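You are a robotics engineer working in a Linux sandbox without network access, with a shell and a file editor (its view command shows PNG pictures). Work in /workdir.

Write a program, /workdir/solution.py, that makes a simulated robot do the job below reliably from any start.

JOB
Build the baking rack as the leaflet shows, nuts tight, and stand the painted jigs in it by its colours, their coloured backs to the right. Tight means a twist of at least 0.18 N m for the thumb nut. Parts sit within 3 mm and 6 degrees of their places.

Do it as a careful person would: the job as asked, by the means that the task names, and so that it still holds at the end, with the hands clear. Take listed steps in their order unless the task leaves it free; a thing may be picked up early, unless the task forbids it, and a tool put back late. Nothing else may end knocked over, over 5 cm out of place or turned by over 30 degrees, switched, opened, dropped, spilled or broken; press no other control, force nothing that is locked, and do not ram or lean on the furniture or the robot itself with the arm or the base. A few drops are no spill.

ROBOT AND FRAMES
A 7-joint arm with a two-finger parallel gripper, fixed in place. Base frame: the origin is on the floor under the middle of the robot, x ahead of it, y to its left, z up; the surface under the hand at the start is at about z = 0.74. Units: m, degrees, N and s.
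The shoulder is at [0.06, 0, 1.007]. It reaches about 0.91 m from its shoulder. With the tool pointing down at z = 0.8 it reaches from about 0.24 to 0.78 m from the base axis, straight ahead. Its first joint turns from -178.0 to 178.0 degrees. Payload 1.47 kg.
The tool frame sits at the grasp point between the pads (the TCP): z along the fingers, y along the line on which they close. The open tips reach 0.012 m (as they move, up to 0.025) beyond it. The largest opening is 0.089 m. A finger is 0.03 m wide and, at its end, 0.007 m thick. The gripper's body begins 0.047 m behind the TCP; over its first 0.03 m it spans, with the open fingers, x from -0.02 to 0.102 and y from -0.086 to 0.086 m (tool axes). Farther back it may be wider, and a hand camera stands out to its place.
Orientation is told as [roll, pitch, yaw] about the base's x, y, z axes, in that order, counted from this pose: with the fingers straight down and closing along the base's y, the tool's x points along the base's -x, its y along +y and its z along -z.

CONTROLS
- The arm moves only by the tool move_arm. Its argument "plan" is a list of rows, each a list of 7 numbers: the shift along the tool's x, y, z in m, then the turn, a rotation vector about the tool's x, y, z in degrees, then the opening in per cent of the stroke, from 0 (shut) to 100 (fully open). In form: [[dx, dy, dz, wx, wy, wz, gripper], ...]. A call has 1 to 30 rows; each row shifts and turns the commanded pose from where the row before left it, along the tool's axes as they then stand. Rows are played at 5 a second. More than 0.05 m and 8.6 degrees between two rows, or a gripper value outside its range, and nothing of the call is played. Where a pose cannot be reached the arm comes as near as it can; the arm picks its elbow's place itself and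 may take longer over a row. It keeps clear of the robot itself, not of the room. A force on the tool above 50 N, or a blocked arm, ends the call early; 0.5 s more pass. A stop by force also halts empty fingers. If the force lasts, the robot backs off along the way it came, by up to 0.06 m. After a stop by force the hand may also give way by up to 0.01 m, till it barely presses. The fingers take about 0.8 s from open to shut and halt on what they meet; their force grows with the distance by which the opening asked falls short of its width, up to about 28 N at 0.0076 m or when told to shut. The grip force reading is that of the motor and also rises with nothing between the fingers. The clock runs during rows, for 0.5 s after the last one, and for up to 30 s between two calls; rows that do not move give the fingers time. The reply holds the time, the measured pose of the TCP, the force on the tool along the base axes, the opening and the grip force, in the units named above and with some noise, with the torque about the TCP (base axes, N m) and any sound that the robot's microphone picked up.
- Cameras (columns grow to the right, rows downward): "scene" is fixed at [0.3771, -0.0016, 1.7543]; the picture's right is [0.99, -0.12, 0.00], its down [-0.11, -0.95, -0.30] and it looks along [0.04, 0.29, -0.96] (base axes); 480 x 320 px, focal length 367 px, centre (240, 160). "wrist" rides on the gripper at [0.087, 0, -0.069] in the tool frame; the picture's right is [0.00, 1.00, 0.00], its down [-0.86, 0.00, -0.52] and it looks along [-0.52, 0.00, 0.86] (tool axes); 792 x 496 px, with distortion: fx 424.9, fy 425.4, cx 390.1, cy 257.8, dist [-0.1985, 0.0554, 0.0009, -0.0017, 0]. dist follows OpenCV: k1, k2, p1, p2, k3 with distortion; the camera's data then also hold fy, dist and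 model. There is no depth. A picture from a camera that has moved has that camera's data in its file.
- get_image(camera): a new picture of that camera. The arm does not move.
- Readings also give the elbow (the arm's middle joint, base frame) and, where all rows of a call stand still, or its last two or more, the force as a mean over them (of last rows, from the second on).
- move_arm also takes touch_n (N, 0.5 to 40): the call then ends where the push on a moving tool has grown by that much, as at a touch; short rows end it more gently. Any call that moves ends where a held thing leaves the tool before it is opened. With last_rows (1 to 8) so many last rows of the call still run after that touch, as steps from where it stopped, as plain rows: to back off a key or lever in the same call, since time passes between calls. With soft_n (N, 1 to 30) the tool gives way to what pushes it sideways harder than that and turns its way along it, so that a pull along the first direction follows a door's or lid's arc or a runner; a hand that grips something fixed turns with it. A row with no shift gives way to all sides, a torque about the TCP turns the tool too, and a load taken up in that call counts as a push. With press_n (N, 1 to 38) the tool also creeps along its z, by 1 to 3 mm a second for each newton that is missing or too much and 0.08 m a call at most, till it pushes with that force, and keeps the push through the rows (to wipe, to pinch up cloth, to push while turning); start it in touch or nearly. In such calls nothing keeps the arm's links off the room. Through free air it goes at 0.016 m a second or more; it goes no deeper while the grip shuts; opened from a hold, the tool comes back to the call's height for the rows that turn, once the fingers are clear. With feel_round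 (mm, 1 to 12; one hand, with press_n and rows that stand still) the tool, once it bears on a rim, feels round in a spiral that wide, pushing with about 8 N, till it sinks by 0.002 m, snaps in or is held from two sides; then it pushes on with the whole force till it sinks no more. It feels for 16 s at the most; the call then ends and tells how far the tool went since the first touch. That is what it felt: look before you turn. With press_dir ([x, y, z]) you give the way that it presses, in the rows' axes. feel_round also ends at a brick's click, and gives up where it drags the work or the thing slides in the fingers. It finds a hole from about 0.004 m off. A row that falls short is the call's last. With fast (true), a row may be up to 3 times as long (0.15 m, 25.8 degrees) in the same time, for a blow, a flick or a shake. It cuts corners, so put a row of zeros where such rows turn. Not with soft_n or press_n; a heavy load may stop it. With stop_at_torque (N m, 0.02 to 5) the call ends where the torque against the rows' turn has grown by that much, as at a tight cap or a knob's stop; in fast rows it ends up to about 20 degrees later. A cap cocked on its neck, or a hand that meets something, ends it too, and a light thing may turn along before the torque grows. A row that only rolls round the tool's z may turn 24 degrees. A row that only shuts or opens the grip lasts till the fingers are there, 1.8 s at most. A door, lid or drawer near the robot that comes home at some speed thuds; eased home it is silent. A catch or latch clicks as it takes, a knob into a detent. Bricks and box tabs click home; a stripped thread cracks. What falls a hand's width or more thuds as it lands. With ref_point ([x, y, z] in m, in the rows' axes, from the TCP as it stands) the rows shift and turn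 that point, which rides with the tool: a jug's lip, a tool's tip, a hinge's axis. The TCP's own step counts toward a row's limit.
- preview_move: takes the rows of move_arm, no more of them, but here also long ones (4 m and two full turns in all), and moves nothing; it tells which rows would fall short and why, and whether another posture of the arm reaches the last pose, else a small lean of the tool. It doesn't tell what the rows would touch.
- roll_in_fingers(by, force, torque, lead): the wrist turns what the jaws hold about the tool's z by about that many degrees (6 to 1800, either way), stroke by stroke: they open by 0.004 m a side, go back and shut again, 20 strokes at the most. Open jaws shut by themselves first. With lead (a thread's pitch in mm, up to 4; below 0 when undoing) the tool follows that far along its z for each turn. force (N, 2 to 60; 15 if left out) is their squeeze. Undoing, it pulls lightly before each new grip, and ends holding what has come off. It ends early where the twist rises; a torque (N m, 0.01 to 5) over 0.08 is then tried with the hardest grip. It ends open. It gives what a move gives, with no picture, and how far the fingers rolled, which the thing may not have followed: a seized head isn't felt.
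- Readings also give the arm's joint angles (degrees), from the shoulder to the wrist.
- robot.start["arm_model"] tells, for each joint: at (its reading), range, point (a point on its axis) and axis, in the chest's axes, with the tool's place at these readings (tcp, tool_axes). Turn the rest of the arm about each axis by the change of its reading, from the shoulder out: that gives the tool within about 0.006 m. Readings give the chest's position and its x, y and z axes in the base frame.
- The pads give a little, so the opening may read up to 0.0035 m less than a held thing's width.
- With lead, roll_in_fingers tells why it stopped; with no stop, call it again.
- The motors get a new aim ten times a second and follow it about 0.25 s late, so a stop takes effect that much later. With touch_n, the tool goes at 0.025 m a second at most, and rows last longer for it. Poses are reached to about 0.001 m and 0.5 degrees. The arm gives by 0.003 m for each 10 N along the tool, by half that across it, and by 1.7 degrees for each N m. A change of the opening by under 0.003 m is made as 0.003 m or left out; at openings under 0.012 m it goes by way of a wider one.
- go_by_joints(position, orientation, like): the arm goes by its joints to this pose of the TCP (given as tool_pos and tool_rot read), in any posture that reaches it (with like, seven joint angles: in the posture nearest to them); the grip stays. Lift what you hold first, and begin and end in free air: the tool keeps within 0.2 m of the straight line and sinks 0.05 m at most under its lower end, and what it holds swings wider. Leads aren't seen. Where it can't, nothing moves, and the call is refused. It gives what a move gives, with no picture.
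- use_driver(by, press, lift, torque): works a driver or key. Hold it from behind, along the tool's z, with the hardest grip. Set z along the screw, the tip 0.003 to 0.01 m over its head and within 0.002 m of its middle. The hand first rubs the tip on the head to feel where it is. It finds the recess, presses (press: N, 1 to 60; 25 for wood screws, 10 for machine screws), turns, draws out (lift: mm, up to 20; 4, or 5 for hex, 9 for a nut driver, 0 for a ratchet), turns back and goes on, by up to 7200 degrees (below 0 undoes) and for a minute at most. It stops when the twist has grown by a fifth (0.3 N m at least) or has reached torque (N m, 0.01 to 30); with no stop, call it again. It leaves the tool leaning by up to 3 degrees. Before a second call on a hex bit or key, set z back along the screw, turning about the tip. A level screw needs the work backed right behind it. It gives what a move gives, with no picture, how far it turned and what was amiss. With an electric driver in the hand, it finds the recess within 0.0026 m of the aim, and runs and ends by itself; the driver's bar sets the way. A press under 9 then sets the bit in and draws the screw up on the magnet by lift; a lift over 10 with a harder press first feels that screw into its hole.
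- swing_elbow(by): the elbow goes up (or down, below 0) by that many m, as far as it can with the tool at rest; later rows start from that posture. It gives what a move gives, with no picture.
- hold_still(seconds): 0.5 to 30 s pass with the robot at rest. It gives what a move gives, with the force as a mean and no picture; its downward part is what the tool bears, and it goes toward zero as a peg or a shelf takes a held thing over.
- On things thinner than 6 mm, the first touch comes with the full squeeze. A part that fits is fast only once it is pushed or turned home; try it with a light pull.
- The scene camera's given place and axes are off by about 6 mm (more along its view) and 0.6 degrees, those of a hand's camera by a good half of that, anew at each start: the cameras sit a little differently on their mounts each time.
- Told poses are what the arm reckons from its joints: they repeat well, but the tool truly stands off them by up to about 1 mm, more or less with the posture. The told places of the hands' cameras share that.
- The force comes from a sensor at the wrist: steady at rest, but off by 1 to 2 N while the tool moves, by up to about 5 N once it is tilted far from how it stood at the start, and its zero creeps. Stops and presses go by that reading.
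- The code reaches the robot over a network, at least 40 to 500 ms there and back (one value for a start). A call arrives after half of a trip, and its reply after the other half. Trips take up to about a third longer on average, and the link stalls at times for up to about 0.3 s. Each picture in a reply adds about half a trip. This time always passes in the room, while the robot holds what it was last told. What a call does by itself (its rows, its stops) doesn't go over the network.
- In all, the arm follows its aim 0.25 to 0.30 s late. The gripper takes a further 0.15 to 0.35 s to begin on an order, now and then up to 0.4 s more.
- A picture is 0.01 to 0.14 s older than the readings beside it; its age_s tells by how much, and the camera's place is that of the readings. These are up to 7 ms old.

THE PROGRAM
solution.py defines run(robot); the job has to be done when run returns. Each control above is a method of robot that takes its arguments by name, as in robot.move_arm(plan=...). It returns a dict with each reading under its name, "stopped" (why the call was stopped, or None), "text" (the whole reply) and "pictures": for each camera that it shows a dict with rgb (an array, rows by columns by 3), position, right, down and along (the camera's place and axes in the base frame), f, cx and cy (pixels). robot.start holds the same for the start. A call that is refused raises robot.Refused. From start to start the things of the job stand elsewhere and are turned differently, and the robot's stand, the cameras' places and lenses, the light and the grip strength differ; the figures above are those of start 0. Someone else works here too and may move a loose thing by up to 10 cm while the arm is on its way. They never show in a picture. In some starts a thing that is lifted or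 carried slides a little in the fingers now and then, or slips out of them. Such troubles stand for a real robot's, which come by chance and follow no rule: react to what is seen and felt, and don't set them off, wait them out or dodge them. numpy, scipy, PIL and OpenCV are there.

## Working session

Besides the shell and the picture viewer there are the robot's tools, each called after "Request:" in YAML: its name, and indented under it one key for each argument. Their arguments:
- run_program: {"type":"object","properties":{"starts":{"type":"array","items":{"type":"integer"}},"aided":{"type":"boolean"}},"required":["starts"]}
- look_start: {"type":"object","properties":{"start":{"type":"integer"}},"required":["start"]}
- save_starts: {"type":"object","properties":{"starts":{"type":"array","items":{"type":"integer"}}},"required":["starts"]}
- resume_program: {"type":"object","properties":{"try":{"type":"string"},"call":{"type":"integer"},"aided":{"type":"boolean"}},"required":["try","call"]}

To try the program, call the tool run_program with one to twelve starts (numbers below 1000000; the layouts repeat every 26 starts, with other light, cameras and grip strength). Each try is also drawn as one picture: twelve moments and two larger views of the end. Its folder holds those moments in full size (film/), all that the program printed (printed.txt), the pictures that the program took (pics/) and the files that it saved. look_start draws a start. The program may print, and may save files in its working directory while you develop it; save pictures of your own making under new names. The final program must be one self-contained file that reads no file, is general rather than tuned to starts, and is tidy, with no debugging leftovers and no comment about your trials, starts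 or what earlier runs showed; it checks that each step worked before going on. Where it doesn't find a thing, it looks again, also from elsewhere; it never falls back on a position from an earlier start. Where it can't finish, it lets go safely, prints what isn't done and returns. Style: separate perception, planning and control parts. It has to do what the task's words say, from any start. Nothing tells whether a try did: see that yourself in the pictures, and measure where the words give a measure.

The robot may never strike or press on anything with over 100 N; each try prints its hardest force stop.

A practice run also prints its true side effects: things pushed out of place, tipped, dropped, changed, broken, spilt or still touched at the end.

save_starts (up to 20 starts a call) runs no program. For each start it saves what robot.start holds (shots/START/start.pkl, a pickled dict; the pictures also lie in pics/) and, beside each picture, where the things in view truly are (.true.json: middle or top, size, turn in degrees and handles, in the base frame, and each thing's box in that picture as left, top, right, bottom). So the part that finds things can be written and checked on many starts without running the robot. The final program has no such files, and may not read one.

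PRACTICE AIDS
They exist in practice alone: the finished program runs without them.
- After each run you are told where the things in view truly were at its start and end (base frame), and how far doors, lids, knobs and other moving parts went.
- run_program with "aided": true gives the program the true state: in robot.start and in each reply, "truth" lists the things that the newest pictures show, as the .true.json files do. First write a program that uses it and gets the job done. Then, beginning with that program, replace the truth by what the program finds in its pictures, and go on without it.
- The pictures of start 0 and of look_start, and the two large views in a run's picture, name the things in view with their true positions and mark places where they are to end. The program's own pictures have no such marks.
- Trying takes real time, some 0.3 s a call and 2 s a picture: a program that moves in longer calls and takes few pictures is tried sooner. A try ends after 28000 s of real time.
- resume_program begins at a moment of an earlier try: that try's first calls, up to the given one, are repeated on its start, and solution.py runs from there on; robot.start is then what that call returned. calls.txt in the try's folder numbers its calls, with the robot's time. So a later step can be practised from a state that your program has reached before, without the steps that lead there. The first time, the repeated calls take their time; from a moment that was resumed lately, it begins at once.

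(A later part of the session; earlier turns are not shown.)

```bash
cd /workdir; ps aux | grep -E "train|lab2|bg2" | grep -v grep | head; tail -3 train4.log; tail -3 lab.log; grep DRAG runs/021_start*/trace.txt | cut -c1-220; wc -l src/*
```

```text
14684 0.04 0.8041 1.97
21861 0.07 0.7706 3.22
29310 0.09 0.7492 21.43
18_40 176 94 94
18_29 488 140 140
18_41 515 140 140
runs/021_start102/trace.txt:  20   1 DRAG nose flaty 10 9.0 went 23 got 20 side -1 turn 1 z 1.0 0.9 F -3.1 8.2
runs/021_start102/trace.txt:  35   2 DRAG hook lead 5 4.0 went 25 got 25 side -2 turn 1 z -0.8 -0.7 F -1.5 3.6
runs/021_start102/trace.txt:  54   3 DRAG nose flatx 0 9.0 went 24 got 19 side 0 turn 0 z 0.4 0.6 F -2.3 8.9
runs/021_start102/trace.txt:  70   4 DRAG hook flaty 5 2.0 went 25 got 26 side -2 turn 2 z 0.1 0.2 F -1.2 2.6
runs/021_start102/trace.txt:  85   4 DRAG nose flatx 10 4.0 went 25 got 18 side 3 turn 0 z 0.7 0.8 F -1.8 4.1
runs/021_start102/trace.txt: 100   5 DRAG hook trail 0 4.0 went 24 got 24 side -2 turn 2 z 0.0 0.1 F -2.3 5.5
runs/021_start102/trace.txt: 116   5 DRAG nose flaty 10 4.0 went 24 got 21 side 1 turn 1 z 1.0 0.8 F -2.2 4.9
runs/021_start102/trace.txt: 132   6 DRAG nose lead 9 2.0 went 26 got 24 side 1 turn 3 z 0.1 0.4 F -1.2 3.0
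runs/021_start102/trace.txt: 150   6 DRAG hook flatx 10 9.0 went 25 got 25 side 0 turn 0 z 0.4 0.8 F -2.9 9.1
runs/021_start102/trace.txt: 165   7 DRAG nose flaty 5 2.0 went 26 got 13 side 4 turn 1 z 0.7 0.2 F 0.3 1.0
runs/021_start102/trace.txt: 180   7 DRAG belly flaty 5 9.0 went 24 got 19 side 0 turn 1 z 1.1 1.0 F -2.6 8.6
runs/021_start102/trace.txt: 196   8 DRAG back flatx 10 9.0 went 23 got 22 side 0 turn 1 z 0.9 1.1 F -3.0 7.6
runs/021_start102/trace.txt: 215  10 DRAG belly lead 5 4.0 went 25 got 25 side -0 turn 1 z -1.0 -1.0 F -1.4 3.5
runs/021_start102/trace.txt: 231  10 DRAG back flaty 5 2.0 went 26 got 27 side -1 turn 1 z 0.8 0.7 F -0.5 2.9
runs/021_start102/trace.txt: 246  11 DRAG hook flaty 0 9.0 went 20 got 22 side -1 turn 0 z 0.9 0.5 F -0.4 0.8
runs/021_start102/trace.txt: 261  11 DRAG nose ylead 9 4.0 went 25 got 25 side 1 turn 0 z -1.5 -1.3 F -1.9 4.5
runs/021_start102/trace.txt: 279  12 DRAG belly flatx 0 2.0 went 26 got 9 side -1 turn 4 z 0.9 0.9 F 0.1 0.2
runs/021_start102/trace.txt: 293  13 DRAG belly flatx 0 4.0 went 25 got 21 side -2 turn 0 z 0.7 0.8 F -0.8 4.0
runs/021_start102/trace.txt: 311  14 DRAG back flatx 0 9.0 went 24 got 23 side 2 turn 0 z 0.7 0.6 F -1.6 8.8
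runs/021_start102/trace.txt: 325  15 DRAG hook flaty 5 4.0 went 25 got 26 side -2 turn 0 z 0.1 0.1 F -1.5 3.0
runs/021_start102/trace.txt: 342  15 DRAG nose par 0 4.0 went 26 got 13 side 2 turn 0 z 0.8 -1.2 F -0.9 2.7
runs/021_start102/trace.txt: 360  15 DRAG nose lead 5 9.0 went 23 got 23 side -1 turn 0 z 0.3 0.4 F -3.5 9.2
runs/021_start102/trace.txt: 378  16 DRAG belly flaty 0 4.0 went 25 got -4 side 1 turn 2 z 0.7 -4.8 F -0.1 -0.1
runs/021_start102/trace.txt: 393  16 DRAG belly flatx 0 9.0 went 24 got 22 side -0 turn 1 z 0.8 0.8 F -3.7 11.2
runs/021_start102/trace.txt: 409  18 DRAG belly lead 5 2.0 went 25 got 23 side -1 turn 1 z -1.1 -0.3 F -0.5 1.1
runs/021_start102/trace.txt: 429  18 DRAG hook flatx 10 2.0 went 26 got 23 side -3 turn 0 z 0.7 0.8 F -1.1 1.8
runs/021_start102/trace.txt: 447  19 DRAG nose trail 5 9.0 went 26 got -7 side 9 turn 4 z 0.3 -9.6 F 0.2 -0.3
runs/021_start102/trace.txt: 462  19 DRAG nose flaty 5 2.0 went 25 got 24 side 1 turn 0 z 0.7 0.9 F -1.3 3.0
runs/021_start102/trace.txt: 479  20 DRAG hook flaty 0 9.0 went 7 got 10 side -2 turn 0 z 0.7 0.7 F 0.1 0.7
runs/021_start102/trace.txt: 496  21 DRAG hook flaty 0 4.0 went 25 got 25 side 1 turn 0 z 0.8 0.9 F -1.4 3.9
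runs/021_start102/trace.txt: 516  21 DRAG nose lead 0 2.0 went 26 got -0 side 1 turn 0 z 0.0 -3.7 F -0.3 0.1
runs/021_start102/trace.txt: 531  22 DRAG nose flatx 0 2.0 went 26 got 24 side 1 turn 0 z 0.8 0.7 F -1.0 2.3
runs/021_start102/trace.txt: 548  23 DRAG nose flatx 10 2.0 went 25 got 20 side 2 turn 1 z 0.9 0.9 F -0.9 3.3
runs/021_start102/trace.txt: 564  24 DRAG hook lead 5 2.0 went 26 got 26 side -3 turn 0 z -1.0 -0.5 F -0.3 0.8
runs/021_start102/trace.txt: 583  25 DRAG nose lead 0 9.0 went 23 got -6 side 2 turn 8 z -0.3 -11.2 F -3.8 6.6
runs/021_start102/trace.txt: 603  25 DRAG nose par 0 4.0 went 25 got 23 side 4 turn 1 z 1.0 0.3 F -1.8 4.2
runs/021_start102/trace.txt: 619  26 DRAG hook flaty 0 2.0 went 26 got 23 side -2 turn 1 z 0.8 0.7 F -0.4 2.3
runs/021_start102/trace.txt: 637  26 DRAG nose ylead 5 4.0 went 25 got 25 side -0 turn 0 z -0.8 -1.0 F -2.0 5.0
runs/021_start102/trace.txt: 655  27 DRAG hook ylead 5 9.0 went 26 got 26 side 1 turn 1 z -2.5 -2.5 F -0.5 9.5
runs/021_start102/trace.txt: 670  27 DRAG nose trail 9 4.0 went 25 got 23 side -0 turn 3 z -0.1 0.5 F -2.1 4.4
runs/021_start102/trace.txt: 690  28 DRAG hook par 0 2.0 went 26 got 19 side 0 turn 0 z 0.6 0.5 F -1.0 2.3
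runs/021_start79/trace.txt:  20   2 DRAG nose flaty 5 2.0 went 27 got 17 side 2 turn 1 z 0.2 -0.3 F 0.7 2.0
runs/021_start79/trace.txt:  35   2 DRAG nose lead 0 4.0 went 26 got -1 side 1 turn 1 z -0.7 -7.9 F -0.1 -0.3
runs/021_start79/trace.txt:  53   3 DRAG nose flaty 10 2.0 went 26 got 21 side 2 turn 1 z -0.3 0.1 F 0.2 0.2
runs/021_start79/trace.txt:  70   4 DRAG hook ylead 0 9.0 went 24 got 26 side -1 turn 0 z -2.2 -2.1 F -3.0 7.9
runs/021_start79/trace.txt:  84   4 DRAG belly lead 5 4.0 went 26 got 26 side 0 turn 1 z -1.2 -1.1 F -1.4 3.5
runs/021_start79/trace.txt: 100   5 DRAG hook flaty 0 4.0 went 25 got 25 side 1 turn 0 z 0.1 0.1 F -2.0 4.4
runs/021_start79/trace.txt: 117   6 DRAG back flatx 10 2.0 went 26 got 24 side -0 turn 0 z 0.1 -0.0 F -1.2 2.2
runs/021_start79/trace.txt: 131   7 DRAG nose ylead 9 9.0 went 28 got 28 side 1 turn 3 z -2.5 -2.5 F -0.7 8.6
runs/021_start79/trace.txt: 146   7 DRAG nose lead 9 4.0 went 25 got 26 side 0 turn 2 z -0.8 -0.8 F -1.5 4.7
runs/021_start79/trace.txt: 161   8 DRAG back lead 5 2.0 went 27 got 35 side 1 turn 1 z -2.2 -3.5 F -0.3 0.4
runs/021_start79/trace.txt: 178   8 DRAG nose flaty 10 2.0 went 26 got 19 side 3 turn 0 z -0.1 0.3 F -1.4 3.1
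runs/021_start79/trace.txt: 196   9 DRAG belly flaty 5 2.0 went 25 got 11 side -1 turn 2 z 0.1 -0.4 F 0.0 0.3
runs/021_start79/trace.txt: 216  11 DRAG hook flaty 5 9.0 went 23 got 25 side -2 turn 0 z -0.7 -0.7 F -3.0 9.1
runs/021_start79/trace.txt: 230  11 DRAG belly ylead 0 4.0 went 26 got -3 side -1 turn 2 z -1.6 -9.1 F 0.0 0.2
runs/021_start79/trace.txt: 245  12 DRAG nose ytrail 0 4.0 went 26 got 17 side 2 turn 1 z -2.3 -3.5 F -0.3 3.7
runs/021_start79/trace.txt: 260  12 DRAG nose trail 9 2.0 went 26 got 26 side -0 turn 1 z -0.6 -0.7 F -0.4 2.2
runs/021_start79/trace.txt: 277  13 DRAG hook flatx 0 9.0 went 24 got 23 side 1 turn 1 z 0.3 -0.1 F -1.6 8.9
runs/021_start79/trace.txt: 292  14 DRAG nose par 0 9.0 went 25 got 25 side 2 turn 1 z -0.3 -0.5 F -0.3 9.6
runs/021_start79/trace.txt: 307  15 DRAG hook flaty 5 9.0 went 23 got 26 side -1 turn 0 z -0.8 -0.8 F -2.4 8.4
runs/021_start79/trace.txt: 324  16 DRAG belly flatx 0 4.0 went 25 got 17 side -2 turn 4 z 0.3 0.7 F -1.5 4.1
runs/021_start79/trace.txt: 342  17 DRAG hook trail 0 4.0 went 26 got 26 side -2 turn 4 z -0.7 -0.6 F -1.5 3.8
runs/021_start79/trace.txt: 356  17 DRAG belly ylead 0 4.0 went 25 got 0 side -0 turn 0 z -1.1 -8.6 F 0.3 -0.2
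runs/021_start79/trace.txt: 370  17 DRAG nose flatx 0 2.0 went 26 got 12 side 3 turn 2 z -0.1 -0.0 F -0.3 0.2
runs/021_start79/trace.txt: 386  18 DRAG nose flatx 10 4.0 went 27 got 23 side 2 turn 1 z -0.2 0.1 F 0.4 3.4
runs/021_start79/trace.txt: 401  18 DRAG back trail 0 4.0 went 27 got 17 side 1 turn 0 z 0.0 -2.4 F -0.1 0.1
runs/021_start79/trace.txt: 416  19 DRAG belly flaty 5 9.0 went 23 got 20 side 0 turn 1 z 0.1 0.3 F -3.4 9.8
runs/021_start79/trace.txt: 429  19 DRAG back flaty 0 4.0 went 26 got 25 side -0 turn 0 z -0.1 -0.1 F -1.3 3.1
runs/021_start79/trace.txt: 442  20 DRAG belly flaty 0 4.0 went 25 got 4 side -2 turn 2 z -0.2 -2.3 F 0.0 0.1
runs/021_start79/trace.txt: 459  20 DRAG belly flaty 0 4.0 went 25 got 9 side -1 turn 1 z -0.0 -2.0 F 0.1 0.0
runs/021_start79/trace.txt: 475  21 DRAG belly flaty 5 2.0 went 26 got 18 side -1 turn 1 z 0.1 0.2 F -0.1 0.8
runs/021_start79/trace.txt: 492  22 DRAG nose trail 5 9.0 went 26 got 7 side -0 turn 1 z -0.2 -4.1 F 0.6 4.7
runs/021_start79/trace.txt: 509  22 DRAG nose flatx 0 4.0 went 26 got 24 side 1 turn 0 z -0.0 0.1 F -0.0 3.7
runs/021_start79/trace.txt: 526  23 DRAG hook ylead 0 2.0 went 26 got 27 side -4 turn 2 z -2.2 -2.2 F -0.4 0.2
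runs/021_start79/trace.txt: 540  24 DRAG hook ylead 0 9.0 went 25 got 28 side -0 turn 2 z -2.7 -2.6 F -2.3 7.8
runs/021_start79/trace.txt: 555  25 DRAG nose trail 9 4.0 went 26 got 26 side -0 turn 0 z -1.0 -0.9 F -1.3 3.6
runs/021_start79/trace.txt: 572  25 DRAG nose ytrail 0 4.0 went 26 got -1 side 6 turn 5 z -2.2 -8.4 F 0.0 0.2
runs/021_start79/trace.txt: 586  26 DRAG nose ytrail 9 9.0 went 25 got 24 side -1 turn 0 z -1.6 -1.5 F -3.8 10.5
runs/021_start79/trace.txt: 603  27 DRAG hook ylead 5 2.0 went 26 got 27 side -1 turn 1 z -3.1 -3.1 F -0.6 2.8
runs/021_start79/trace.txt: 617  28 DRAG nose flaty 0 2.0 went 26 got 10 side 4 turn 1 z 0.2 -1.5 F 0.0 0.2
runs/021_start79/trace.txt: 630  28 DRAG hook flaty 5 4.0 went 26 got 27 side -2 turn 1 z -0.7 -0.6 F -1.0 3.6
runs/021_start79/trace.txt: 647  29 DRAG nose flaty 0 9.0 went 24 got 23 side -0 turn 0 z 0.2 -0.1 F -2.9 8.3
runs/021_start79/trace.txt: 661  30 DRAG belly lead 5 4.0 went 25 got 26 side -0 turn 2 z -1.1 -1.4 F -1.1 2.9
runs/021_start79/trace.txt: 675  31 DRAG hook flaty 0 9.0 went 20 got 24 side -0 turn 1 z 0.1 -0.1 F 0.1 0.8
runs/021_start79/trace.txt: 690  31 DRAG hook par 0 9.0 went 27 got 18 side -17 turn 5 z -0.5 -7.9 F -0.3 0.8
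runs/021_start91/trace.txt:  21   1 DRAG belly ylead 0 9.0 went 8 got -7 side -2 turn 1 z -1.2 -4.1 F 0.1 -0.1
runs/021_start91/trace.txt:  34   2 DRAG belly flatx 0 4.0 went 26 got 16 side -1 turn 2 z -0.0 0.7 F -1.4 4.2
runs/021_start91/trace.txt:  50   3 DRAG back ytrail 0 4.0 went 27 got 27 side -2 turn 1 z -1.4 -1.6 F -0.2 4.4
runs/021_start91/trace.txt:  64   4 DRAG hook flaty 0 2.0 went 27 got 20 side -2 turn 0 z 0.3 0.2 F -0.2 3.4
runs/021_start91/trace.txt:  76   5 DRAG nose flaty 5 9.0 went 26 got 26 side 0 turn 1 z 0.2 -0.1 F -2.4 9.4
runs/021_start91/trace.txt:  94   6 DRAG belly ylead 5 2.0 went 26 got 25 side -1 turn 1 z -2.0 -2.1 F 0.0 2.7
runs/021_start91/trace.txt: 108   6 DRAG nose flaty 10 9.0 went 25 got 26 side -0 turn 0 z -0.3 -0.1 F -1.7 8.5
runs/021_start91/trace.txt: 124   7 DRAG nose par 0 4.0 went 25 got 20 side 6 turn 2 z 0.2 -1.1 F -0.1 1.6
runs/021_start91/trace.txt: 141   7 DRAG back flatx 10 4.0 went 26 got 25 side -1 turn 1 z 0.3 0.2 F -1.6 3.9
runs/021_start91/trace.txt: 157   8 DRAG nose flaty 10 9.0 went 25 got 26 side 1 turn 0 z -0.2 -0.0 F -2.3 8.0
runs/021_start91/trace.txt: 174   8 DRAG nose ytrail 9 9.0 went 27 got 30 side 0 turn 0 z -2.5 -2.6 F -0.8 8.8
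runs/021_start91/trace.txt: 190   9 DRAG nose lead 0 4.0 went 25 got 2 side 1 turn 0 z -0.7 -6.8 F 0.0 0.0
runs/021_start91/trace.txt: 204  10 DRAG nose par 0 4.0 went 25 got 19 side 15 turn 4 z 0.1 -5.4 F -0.4 0.2
runs/021_start91/trace.txt: 217  11 DRAG hook flaty 5 4.0 went 26 got 26 side -3 turn 1 z -0.4 -0.4 F -1.3 3.1
runs/021_start91/trace.txt: 233  12 DRAG nose ytrail 9 4.0 went 25 got 27 side 0 turn 1 z -1.5 -2.1 F -1.5 4.6
runs/021_start91/trace.txt: 247  13 DRAG nose ylead 5 2.0 went 26 got 24 side 0 turn 1 z -1.0 -1.5 F -0.6 2.1
runs/021_start91/trace.txt: 263  13 DRAG nose ytrail 5 9.0 went 27 got 30 side 1 turn 1 z -1.9 -1.8 F -1.3 9.0
runs/021_start91/trace.txt: 279  14 DRAG hook flaty 5 2.0 went 27 got 27 side -2 turn 1 z -0.0 -0.0 F -0.2 0.7
runs/021_start91/trace.txt: 295  15 DRAG hook flaty 0 2.0 went 26 got 18 side -2 turn 1 z 0.1 0.4 F -1.3 2.2
runs/021_start91/trace.txt: 310  17 DRAG belly flatx 0 4.0 went 26 got 15 side -0 turn 3 z 0.1 0.6 F -1.1 5.1
runs/021_start91/trace.txt: 328  18 DRAG nose flatx 10 2.0 went 26 got 21 side 0 turn 0 z 0.1 0.4 F -1.2 3.0
runs/021_start91/trace.txt: 342  18 DRAG belly flatx 0 9.0 went 19 got 14 side 4 turn 0 z -0.0 0.1 F 0.3 2.1
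runs/021_start91/trace.txt: 356  19 DRAG nose flatx 10 9.0 went 24 got 23 side 2 turn 2 z -0.1 -0.3 F -2.9 9.2
runs/021_start91/trace.txt: 371  20 DRAG hook ytrail 0 9.0 went 2 got 2 side -1 turn 0 z -2.1 -1.1 F 0.0 1.4
runs/021_start91/trace.txt: 388  21 DRAG hook flaty 0 2.0 went 26 got 22 side -1 turn 1 z 0.3 0.2 F -1.1 2.2
runs/021_start91/trace.txt: 404  21 DRAG hook flaty 5 4.0 went 27 got 27 side -3 turn 0 z -0.2 -0.4 F -1.2 3.2
runs/021_start91/trace.txt: 417  22 DRAG nose par 0 4.0 went 25 got 22 side 8 turn 0 z 0.3 -1.5 F -0.4 1.3
runs/021_start91/trace.txt: 430  22 DRAG hook ytrail 5 4.0 went 25 got 28 side -3 turn 2 z -2.4 -2.7 F -1.1 4.2
runs/021_start91/trace.txt: 447  23 DRAG belly flaty 5 2.0 went 9 got -1 side -1 turn 0 z 0.3 0.2 F 0.1 0.5
runs/021_start91/trace.txt: 460  23 DRAG nose flatx 0 2.0 went 26 got 23 side 2 turn 0 z 0.2 0.2 F -0.3 1.9
runs/021_start91/trace.txt: 478  24 DRAG nose ylead 9 9.0 went 24 got 25 side -0 turn 0 z -2.8 -2.9 F -3.5 8.9
runs/021_start91/trace.txt: 492  25 DRAG belly flatx 10 2.0 went 26 got 0 side -0 turn 0 z 0.4 0.4 F -0.2 0.1
runs/021_start91/trace.txt: 508  26 DRAG nose flaty 10 4.0 went 25 got 24 side 0 turn 0 z 0.1 0.1 F -1.1 3.6
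runs/021_start91/trace.txt: 521  27 DRAG hook flaty 5 4.0 went 26 got 27 side -2 turn 1 z -0.2 -0.4 F -1.4 2.9
runs/021_start91/trace.txt: 536  28 DRAG nose ylead 9 4.0 went 24 got 23 side -0 turn 0 z -1.8 -2.4 F -1.5 4.3
runs/021_start91/trace.txt: 552  29 DRAG hook flaty 5 4.0 went 25 got 26 side -2 turn 2 z -0.3 -0.2 F -0.1 5.9
runs/021_start91/trace.txt: 569  31 DRAG belly flatx 0 9.0 went 24 got 19 side -0 turn 3 z 0.1 0.6 F -1.3 8.9
runs/021_start91/trace.txt: 585  31 DRAG nose flaty 10 4.0 went 25 got 25 side 1 turn 0 z 0.4 0.1 F -1.3 3.8
runs/021_start91/trace.txt: 602  32 DRAG hook ylead 0 2.0 went 26 got 27 side -4 turn 0 z -1.1 -2.2 F -0.4 2.3
runs/021_start91/trace.txt: 618  33 DRAG nose ylead 0 9.0 went 25 got -2 side 3 turn 3 z -2.0 -11.5 F 0.4 1.0
runs/021_start91/trace.txt: 632  34 DRAG nose flaty 0 4.0 went 25 got 22 side 2 turn 1 z 0.2 0.1 F -0.9 4.5
runs/021_start91/trace.txt: 649  35 DRAG hook flaty 0 9.0 went 23 got 22 side -1 turn 0 z 0.2 0.2 F -1.7 9.7
runs/021_start91/trace.txt: 666  36 DRAG nose flaty 5 4.0 went 25 got 22 side 1 turn 0 z -0.1 0.4 F -1.2 4.3
runs/021_start91/trace.txt: 684  37 DRAG hook flatx 0 4.0 went 26 got 25 side 0 turn 0 z -0.0 -0.0 F -0.6 3.1
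runs/021_start91/trace.txt: 700  38 DRAG nose flatx 10 4.0 went 25 got 23 side 3 turn 1 z -0.0 0.2 F -2.0 4.8
runs/021_start95/trace.txt:  18   1 DRAG nose trail 9 2.0 went 26 got 25 side 1 turn 0 z -0.4 -0.2 F -0.5 0.9
runs/021_start95/trace.txt:  38   3 DRAG hook flatx 10 4.0 went 26 got 25 side 1 turn 0 z -0.1 0.0 F -0.6 5.3
runs/021_start95/trace.txt:  56   3 DRAG nose ylead 5 4.0 went 25 got 24 side 1 turn 0 z -1.2 -1.2 F -1.4 3.0
runs/021_start95/trace.txt:  71   4 DRAG hook trail 5 2.0 went 27 got 28 side -1 turn 1 z -1.4 -1.0 F -0.6 0.6
runs/021_start95/trace.txt:  88   5 DRAG nose lead 0 2.0 went 26 got 3 side 3 turn 0 z -0.6 -3.6 F 0.1 -0.1
runs/021_start95/trace.txt: 108   5 DRAG nose trail 0 4.0 went 26 got 19 side 3 turn 1 z -0.1 -1.2 F -0.9 2.5
runs/021_start95/trace.txt: 127   6 DRAG hook trail 5 2.0 went 27 got 27 side -2 turn 1 z -1.2 -1.5 F -1.2 2.8
runs/021_start95/trace.txt: 146   7 DRAG nose trail 0 4.0 went 26 got 6 side 2 turn 1 z -0.2 -4.2 F -0.1 0.1
runs/021_start95/trace.txt: 166   7 DRAG nose ytrail 9 9.0 went 26 got 25 side -1 turn 0 z -1.3 -1.3 F -1.1 8.3
runs/021_start95/trace.txt: 180   8 DRAG belly flaty 0 9.0 went 26 got 15 side -1 turn 6 z -0.2 -0.3 F -0.3 8.9
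runs/021_start95/trace.txt: 194   8 DRAG hook trail 0 2.0 went 26 got 24 side -1 turn 1 z -0.2 0.4 F -1.1 2.5
runs/021_start95/trace.txt: 208   8 DRAG nose lead 9 4.0 went 26 got 26 side -0 turn 0 z -0.6 -0.4 F -1.3 5.5
runs/021_start95/trace.txt: 227   9 DRAG hook par 0 9.0 went 25 got 26 side -2 turn 0 z -0.3 0.2 F -3.3 10.2
runs/021_start95/trace.txt: 246  10 DRAG nose lead 0 2.0 went 25 got 7 side 2 turn 0 z -0.5 -2.6 F 0.3 0.0
runs/021_start95/trace.txt: 265  11 DRAG hook ytrail 0 4.0 went 25 got 23 side -1 turn 0 z -1.2 -1.3 F -2.1 4.5
runs/021_start95/trace.txt: 283  11 DRAG nose flatx 10 4.0 went 25 got 24 side 2 turn 0 z 0.0 0.1 F -1.7 5.1
runs/021_start95/trace.txt: 302  12 DRAG hook flaty 0 2.0 went 27 got 24 side -0 turn 1 z 0.4 0.2 F -1.1 2.5
runs/021_start95/trace.txt: 320  12 DRAG nose ylead 5 9.0 went 25 got 25 side -2 turn 0 z -1.6 -1.5 F -4.2 12.0
runs/021_start95/trace.txt: 338  13 DRAG hook lead 0 2.0 went 26 got 27 side -1 turn 2 z -0.1 -0.4 F -1.1 3.3
runs/021_start95/trace.txt: 352  13 DRAG nose flatx 0 4.0 went 25 got 23 side 1 turn 0 z -0.1 -0.1 F -2.1 4.7
runs/021_start95/trace.txt: 369  14 DRAG nose flatx 0 4.0 went 25 got 24 side 2 turn 0 z 0.0 -0.1 F -0.6 4.1
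runs/021_start95/trace.txt: 386  14 DRAG hook par 0 9.0 went 27 got 28 side -2 turn 0 z -0.2 -0.3 F -0.3 7.3
runs/021_start95/trace.txt: 403  15 DRAG nose flaty 10 4.0 went 26 got 23 side -1 turn 1 z 0.2 0.1 F -1.7 4.3
runs/021_start95/trace.txt: 421  15 DRAG hook ytrail 0 9.0 went 26 got 26 side -1 turn 1 z -1.4 -1.7 F -0.8 8.6
runs/021_start95/trace.txt: 435  16 DRAG nose flaty 0 2.0 went 26 got 5 side 4 turn 0 z 0.2 -2.1 F -0.0 0.2
runs/021_start95/trace.txt: 450  16 DRAG hook lead 0 4.0 went 26 got 27 side -1 turn 2 z -0.4 -0.6 F -1.6 4.9
runs/021_start95/trace.txt: 467  16 DRAG nose trail 0 4.0 went 26 got 9 side 2 turn 1 z -0.4 -2.8 F -0.2 0.1
runs/021_start95/trace.txt: 483  17 DRAG nose flaty 0 4.0 went 26 got 3 side 1 turn 3 z 0.2 -3.6 F 0.0 0.1
runs/021_start95/trace.txt: 497  17 DRAG nose trail 5 4.0 went 25 got 23 side 1 turn 1 z -0.2 -0.0 F -2.1 5.1
runs/021_start95/trace.txt: 512  18 DRAG hook flaty 0 9.0 went 24 got 23 side 2 turn 1 z 0.3 -0.1 F -2.7 7.5
runs/021_start95/trace.txt: 529  18 DRAG nose flaty 5 9.0 went 20 got 17 side -0 turn 1 z -0.1 0.0 F -0.1 0.7
runs/021_start95/trace.txt: 544  19 DRAG nose flatx 0 9.0 went 23 got 23 side -0 turn 0 z -0.2 -0.3 F -3.8 9.9
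runs/021_start95/trace.txt: 560  19 DRAG belly lead 5 4.0 went 25 got 21 side -1 turn 0 z -0.4 -0.0 F -1.6 4.8
runs/021_start95/trace.txt: 576  21 DRAG hook ytrail 5 9.0 went 23 got 26 side -1 turn 1 z -2.6 -2.6 F -3.6 8.8
runs/021_start95/trace.txt: 594  21 DRAG hook par 0 4.0 went 26 got 25 side -0 turn 1 z 0.3 0.2 F -1.2 2.5
runs/021_start95/trace.txt: 612  22 DRAG nose ylead 5 9.0 went 26 got 25 side -2 turn 0 z -1.5 -1.7 F -2.2 8.9
runs/021_start95/trace.txt: 627  23 DRAG nose flaty 0 2.0 went 25 got 5 side 4 turn 0 z 0.3 -2.7 F 0.0 0.2
runs/021_start95/trace.txt: 644  23 DRAG hook ytrail 0 2.0 went 27 got 15 side -0 turn 0 z -1.3 -2.4 F -0.0 -0.2
runs/021_start95/trace.txt: 659  24 DRAG hook flatx 10 9.0 went 25 got 24 side 2 turn 0 z 0.0 -0.1 F -3.6 9.1
runs/021_start95/trace.txt: 673  24 DRAG hook flatx 10 2.0 went 26 got 24 side -2 turn 0 z 0.1 0.1 F -1.2 2.8
runs/021_start95/trace.txt: 690  25 DRAG nose trail 9 4.0 went 25 got 25 side -1 turn 1 z -0.6 -0.4 F -1.9 4.7
runs/021_start96/trace.txt:  21   2 DRAG nose par 0 9.0 went 25 got 25 side 5 turn 1 z -0.5 -0.7 F -3.4 9.1
runs/021_start96/trace.txt:  36   2 DRAG belly ytrail 5 2.0 went 26 got 12 side -2 turn 1 z -2.1 -1.9 F -0.1 -0.1
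runs/021_start96/trace.txt:  49   3 DRAG back ylead 0 2.0 went 26 got 11 side 0 turn 1 z -1.8 -3.8 F 0.0 -0.1
runs/021_start96/trace.txt:  64   4 DRAG hook par 0 2.0 went 25 got 25 side 0 turn 0 z -0.2 -0.3 F -0.2 2.8
runs/021_start96/trace.txt:  79   5 DRAG nose ytrail 5 9.0 went 25 got 3 side -0 turn 1 z -1.9 -6.2 F -1.3 6.3
runs/021_start96/trace.txt:  93   7 DRAG nose ytrail 9 2.0 went 25 got 25 side 0 turn 1 z -2.2 -2.0 F -1.2 3.1
runs/021_start96/trace.txt: 110   8 DRAG hook par 0 2.0 went 26 got 24 side 0 turn 1 z -0.2 -0.3 F -0.4 0.7
runs/021_start96/trace.txt: 124   9 DRAG nose par 0 4.0 went 26 got 6 side 2 turn 0 z -0.5 -3.9 F 0.1 0.0
runs/021_start96/trace.txt: 140  13 DRAG nose par 0 9.0 went 26 got 26 side 4 turn 1 z -0.5 -0.7 F -1.3 8.1
runs/021_start96/trace.txt: 155  14 DRAG hook flatx 0 4.0 went 25 got 25 side -2 turn 0 z -0.3 -0.3 F -1.5 4.3
runs/021_start96/trace.txt: 171  14 DRAG nose ytrail 0 4.0 went 25 got 14 side 5 turn 3 z -2.7 -5.5 F -1.3 3.5
runs/021_start96/trace.txt: 186  15 DRAG nose ytrail 0 9.0 went 26 got 7 side 3 turn 1 z -2.6 -6.2 F -0.5 6.6
runs/021_start96/trace.txt: 202  16 DRAG hook ylead 5 2.0 went 26 got 27 side -3 turn 2 z -3.4 -3.1 F -0.2 0.6
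runs/021_start96/trace.txt: 217  17 DRAG nose par 0 9.0 went 25 got 24 side 3 turn 0 z -0.1 -0.3 F -3.2 9.2
runs/021_start96/trace.txt: 232  17 DRAG hook flatx 10 9.0 went 23 got 26 side -0 turn 0 z -0.5 -0.3 F -0.7 9.9
runs/021_start96/trace.txt: 246  18 DRAG nose ytrail 0 2.0 went 25 got 2 side 3 turn 2 z -1.8 -5.8 F 0.1 -0.2
runs/021_start96/trace.txt: 260  18 DRAG nose flaty 0 9.0 went 27 got 26 side 3 turn 2 z -0.3 -0.2 F -1.3 9.5
runs/021_start96/trace.txt: 274  19 DRAG nose flatx 10 2.0 went 25 got 18 side 4 turn 1 z -0.2 -0.1 F -0.3 0.9
runs/021_start96/trace.txt: 289  19 DRAG hook flaty 0 9.0 went 22 got 25 side 0 turn 0 z -0.1 -0.2 F -3.5 8.7
runs/021_start96/trace.txt: 303  20 DRAG belly ytrail 5 4.0 went 26 got 22 side -0 turn 1 z -2.1 -1.7 F -1.0 5.8
runs/021_start96/trace.txt: 318  21 DRAG nose trail 0 4.0 went 25 got 1 side 2 turn 0 z -1.0 -6.9 F -0.1 -0.3
runs/021_start96/trace.txt: 336  22 DRAG belly ytrail 5 4.0 went 27 got 5 side 1 turn 1 z -1.9 -4.5 F 0.2 0.0
runs/021_start96/trace.txt: 352  22 DRAG hook flatx 0 4.0 went 25 got 24 side -2 turn 0 z -0.3 -0.1 F -1.8 4.0
runs/021_start96/trace.txt: 366  23 DRAG nose flaty 10 2.0 went 25 got 15 side 2 turn 2 z -0.3 -0.2 F -0.7 2.7
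runs/021_start96/trace.txt: 380  23 DRAG belly trail 5 2.0 went 27 got 25 side -2 turn 5 z -2.2 -1.0 F -0.6 1.0
runs/021_start96/trace.txt: 397  24 DRAG nose ytrail 9 9.0 went 25 got 27 side 1 turn 0 z -2.1 -2.0 F -3.9 9.4
runs/021_start96/trace.txt: 413  25 DRAG hook ylead 5 9.0 went 24 got 26 side -2 turn 0 z -3.2 -3.2 F -1.3 8.8
runs/021_start96/trace.txt: 429  25 DRAG nose ytrail 5 2.0 went 26 got 10 side 2 turn 0 z -1.4 -3.5 F -0.2 0.0
runs/021_start96/trace.txt: 453  29 DRAG back ylead 5 4.0 went 26 got 29 side 0 turn 0 z -4.1 -4.2 F -1.6 3.5
runs/021_start96/trace.txt: 471  30 DRAG hook par 0 9.0 went 23 got 22 side 1 turn 0 z -0.4 -0.4 F -2.1 9.0
runs/021_start96/trace.txt: 485  30 DRAG nose trail 9 2.0 went 26 got 26 side 1 turn 1 z -0.9 -1.0 F -1.1 2.9
runs/021_start96/trace.txt: 498  31 DRAG hook lead 5 9.0 went 22 got 27 side -0 turn 1 z -1.6 -1.8 F -2.9 8.2
runs/021_start96/trace.txt: 510  31 DRAG belly par 0 9.0 went 24 got 24 side -3 turn 2 z -1.3 -1.0 F -0.3 8.9
runs/021_start96/trace.txt: 523  32 DRAG nose trail 9 2.0 went 25 got 26 side 1 turn 1 z -1.2 -1.0 F -0.6 1.2
runs/021_start96/trace.txt: 542  37 DRAG hook ylead 5 2.0 went 26 got 28 side -2 turn 1 z -3.3 -3.4 F -0.8 2.3
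runs/021_start96/trace.txt: 556  38 DRAG nose ytrail 5 4.0 went 26 got 27 side -0 turn 1 z -1.6 -1.5 F -0.9 4.1
runs/021_start96/trace.txt: 573  40 DRAG hook par 0 4.0 went 25 got 23 side -1 turn 0 z -0.3 -0.1 F -1.2 3.9
runs/021_start96/trace.txt: 589  40 DRAG nose par 0 9.0 went 26 got 25 side 2 turn 0 z -0.4 -0.4 F -3.6 9.5
runs/021_start96/trace.txt: 604  42 DRAG hook lead 0 2.0 went 26 got 23 side -1 turn 2 z -0.1 0.0 F -1.1 2.2
runs/021_start96/trace.txt: 618  42 DRAG nose ytrail 9 4.0 went 25 got 26 side 1 turn 0 z -2.1 -2.1 F -2.3 5.2
runs/021_start96/trace.txt: 639  47 DRAG hook par 0 2.0 went 26 got 25 side -1 turn 0 z -0.1 -0.1 F -1.0 2.5
runs/021_start96/trace.txt: 654  47 DRAG nose ytrail 9 9.0 went 27 got 28 side 1 turn 0 z -2.1 -2.1 F -2.1 9.5
runs/021_start96/trace.txt: 668  48 DRAG hook ylead 0 9.0 went 24 got 28 side -4 turn 0 z -2.8 -2.7 F -2.0 8.7
runs/021_start96/trace.txt: 684  49 DRAG nose ytrail 5 2.0 went 25 got 8 side 3 turn 1 z -1.6 -4.0 F 0.0 0.0
runs/021_start96/trace.txt: 697  50 DRAG nose ytrail 5 4.0 went 26 got 27 side 1 turn 1 z -1.6 -1.7 F -1.7 4.7
    23 src/00_head.py
    95 src/10_geometry.py
   325 src/20_shapes.py
    75 src/30_labeller.py
   235 src/35_views.py
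   206 src/40_search.py
   237 src/45_scene.py
   287 src/50_reach.py
   425 src/55_grasps.py
   302 src/57_moves.py
    81 src/60_arm.py
   124 src/65_looking.py
   294 src/70_worker.py
   100 src/80_job.py
  2809 total
```

```bash
cd /workdir; cat exp6.py
```

```text
def drag_exp(job,lay):
    w=job.worker;arm=w.arm;sc=w.scene;_USE[0]=1;_TR[0]=w.robot.start['truth'];_ofs(w,False);rng=np.random.default_rng(lay)
    F=sc.all(LEAFLET)[0].pose@pose(p=(.014,-.1243,0))
    def room(j,c):
        o=np.vstack([t.skin[::9] for t in sc.others(j)]);q=apply(inverse(F),c)
        return min(np.linalg.norm((o-c)[:,:2],axis=1).min(),q[0]+.325,q[1]+.25,.05+(.6-distance(c[:2],arm.kinematics.shoulder[:2])))
    jig=max((j for j in sc.all(JIG) if abs(j.pose[2,1])>.9 and j.centre[2]<.75),key=lambda j:room(j,j.pose[:3,3]));tr('room',room(jig,jig.pose[:3,3]))
    def refresh():
        for k in range(2):
            if k: w.views_of(jig.centre,1,.25);arm.set_opening(0)
            else: w.picture()
            us=[u for u in _TR[0] if u['name']==tname(jig) and distance(u['centre'],jig.pose[:3,3])<.04]
            if us:
                u=min(us,key=lambda u:distance(u['centre'],jig.pose[:3,3]));O=jig_options(u,jig.pose)
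                if O: jig.pose=min(O,key=lambda T:turn_between(T,jig.pose));return
        raise Trouble('lost')
    w.views_of(jig.centre,1,.25);arm.set_opening(0);refresh();L=.026;hand=hand_between(0,0)
    for it in range(3000):
        name=rng.choice(['nose','nose','nose','hook','back','belly']);d=unit({'nose':jig.pose[:3,2],'hook':-jig.pose[:3,2],'back':jig.pose[:3,0],'belly':-jig.pose[:3,0]}[name]*(1,1,0))
        kind=rng.choice(['flatx','flaty','flaty','lead','trail','par','ylead','ytrail']);force=float(rng.choice([2,4,9]));lean=np.eye(3);side=rng.choice([1,-1])
        off=rng.choice({'flatx':[0,10],'flaty':[0,5,10],'par':[0]}.get(kind,[0,5,9]))
        if name!='nose' and off>5 and kind!='flatx': continue
        pl=Planner(arm.kinematics,jig,sc.others(jig),sc.table);ter=pl.terrain
        if any(ter.gaps(shifted(jig.pose,s*L*d)[None],JIG.skin[::5],ter.fine)[0]<-.002 for s in(.5,1,1.2)) or room(jig,jig.pose[:3,3]+L*d)<min(.035,room(jig,jig.pose[:3,3]))-.002-.01*rng.random(): continue
        sk=jig.skin;near=sk[np.linalg.norm((sk-jig.centre)[:,:2],axis=1)<8*MM];top=near[near[:,2]>near[:,2].max()-.4*MM].mean(0)
        x=side*(d if kind in('flatx','lead','trail') else np.cross(Z,d));axes=axes_from(-Z,x);spot=np.zeros(3)
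        if kind in('lead','trail','ylead','ytrail'): axes=rot(np.cross(Z,d),30 if 'lead' in kind else -30)@axes
        if kind=='par': axes=rot(d,rng.choice([30,-30]))@axes_from(-Z,np.cross(Z,d)*side)
        if kind[:4]!='flat': spot=min(((a*.015,b*.0076,0) for a,b in(((1,0),(-1,0)) if kind[0]!='y' else((0,1),(0,-1)))),key=lambda s:(axes@s)[2])
        tool=pose(axes,top-off*MM*d-axes@(np.array(spot)+fingertip(0)*Z))
        if not ter.clears(np.array([tool,shifted(tool,L*d-.002*Z)]),hand).all(): continue
        st=pl.reach.station(tool,hand)
        if not st or st.cost>2.5: continue
        try: w.travel(st,w.reach())
        except NoWay: continue
        arm.move(shifted(tool,.012*Z),step=.03);arm.rest(3)
        press={"press_n":max(1.,force+arm.force[2]),"press_dir":(-arm.tool[2,:3]).tolist()};f0=arm.force
        w.lower(shifted(tool,-5*MM*Z),2,.017);arm.rest(4,**press);z0=arm.tool[2,3]-tool[2,3];p0=arm.tool[:3,3];before=jig.pose;c0=jig.centre
        arm.move(shifted(arm.aim,L*d),step=.004,**press);z1=arm.tool[2,3]-tool[2,3];went=(arm.tool[:3,3]-p0)@d;f1=arm.force-f0
        jig.pose=shifted(jig.pose,.6*L*d);arm.move(shifted(arm.aim,.02*Z),step=.01);w.rise();refresh()
        tr('DRAG',name,kind,off,force,'went %.0f got %.0f side %.0f turn %.0f z %.1f %.1f'%(went*1e3,(jig.centre-c0)@d*1e3,(jig.centre-c0)@np.cross(Z,d)*1e3,turn_between(before,jig.pose),z0*1e3,z1*1e3),'F %.1f %.1f'%(f1@d,f1[2]))
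def topple(job):
    w=job.worker;arm=w.arm;sc=w.scene
    bar=min(sc.all(BAR),key=lambda b:b.built_in or -distance(b.centre,sc.stand.centre));pl=job.strategy.planner(bar);g,st=pl.square_pick(6);w.grip(Slide(bar,g,st,None,0))
    s=np.sign(bar.pose[:3,1]@(arm.kinematics.shoulder-bar.centre))
    if distance(bar.centre,sc.stand.centre)>.19: s=-s
    e=bar.pose@pose(p=s*.009*Y);t0=arm.tool
    arm.move(*[shifted(e@pose(rot(X,-s*a))@inverse(e)@t0,.008*Z*min(1,a/20)) for a in(10,20,30,42)],touch_n=15);arm.set_opening(.05);arm.move(arm.aim@pose(p=-.04*Z),step=.02);w.rise();w.look_at(bar.centre,3,.25)
_do=Job.do;_cp=Job.complete
def do(job):
    lay=layout_of(job.worker.robot.start['truth']);tr('LAYOUT',lay)
    if lay in(13,1,18,17,24): _CAP[0]=700;drag_exp(job,lay)
    _CAP[0]=800;job.lay=lay;_do(job)
def cp(job,step):
    if step[0].shape in(LONG_SPACER,SHORT_SPACER) and job.lay in(8,15,4,6):
        topple(job)
        for k in range(4):
            m=job.strategy.stand_bar_up();tr('PLAN',desc(m))
            if not m: break
            try: job.worker.carry_out(m)
            except Stale as s: job.worker.rise();job.worker.look_at(s.spot,2,.22)
            except Trouble: job.worker.recover()
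    return _cp(job,step)
Job.do=do;Job.complete=cp
```

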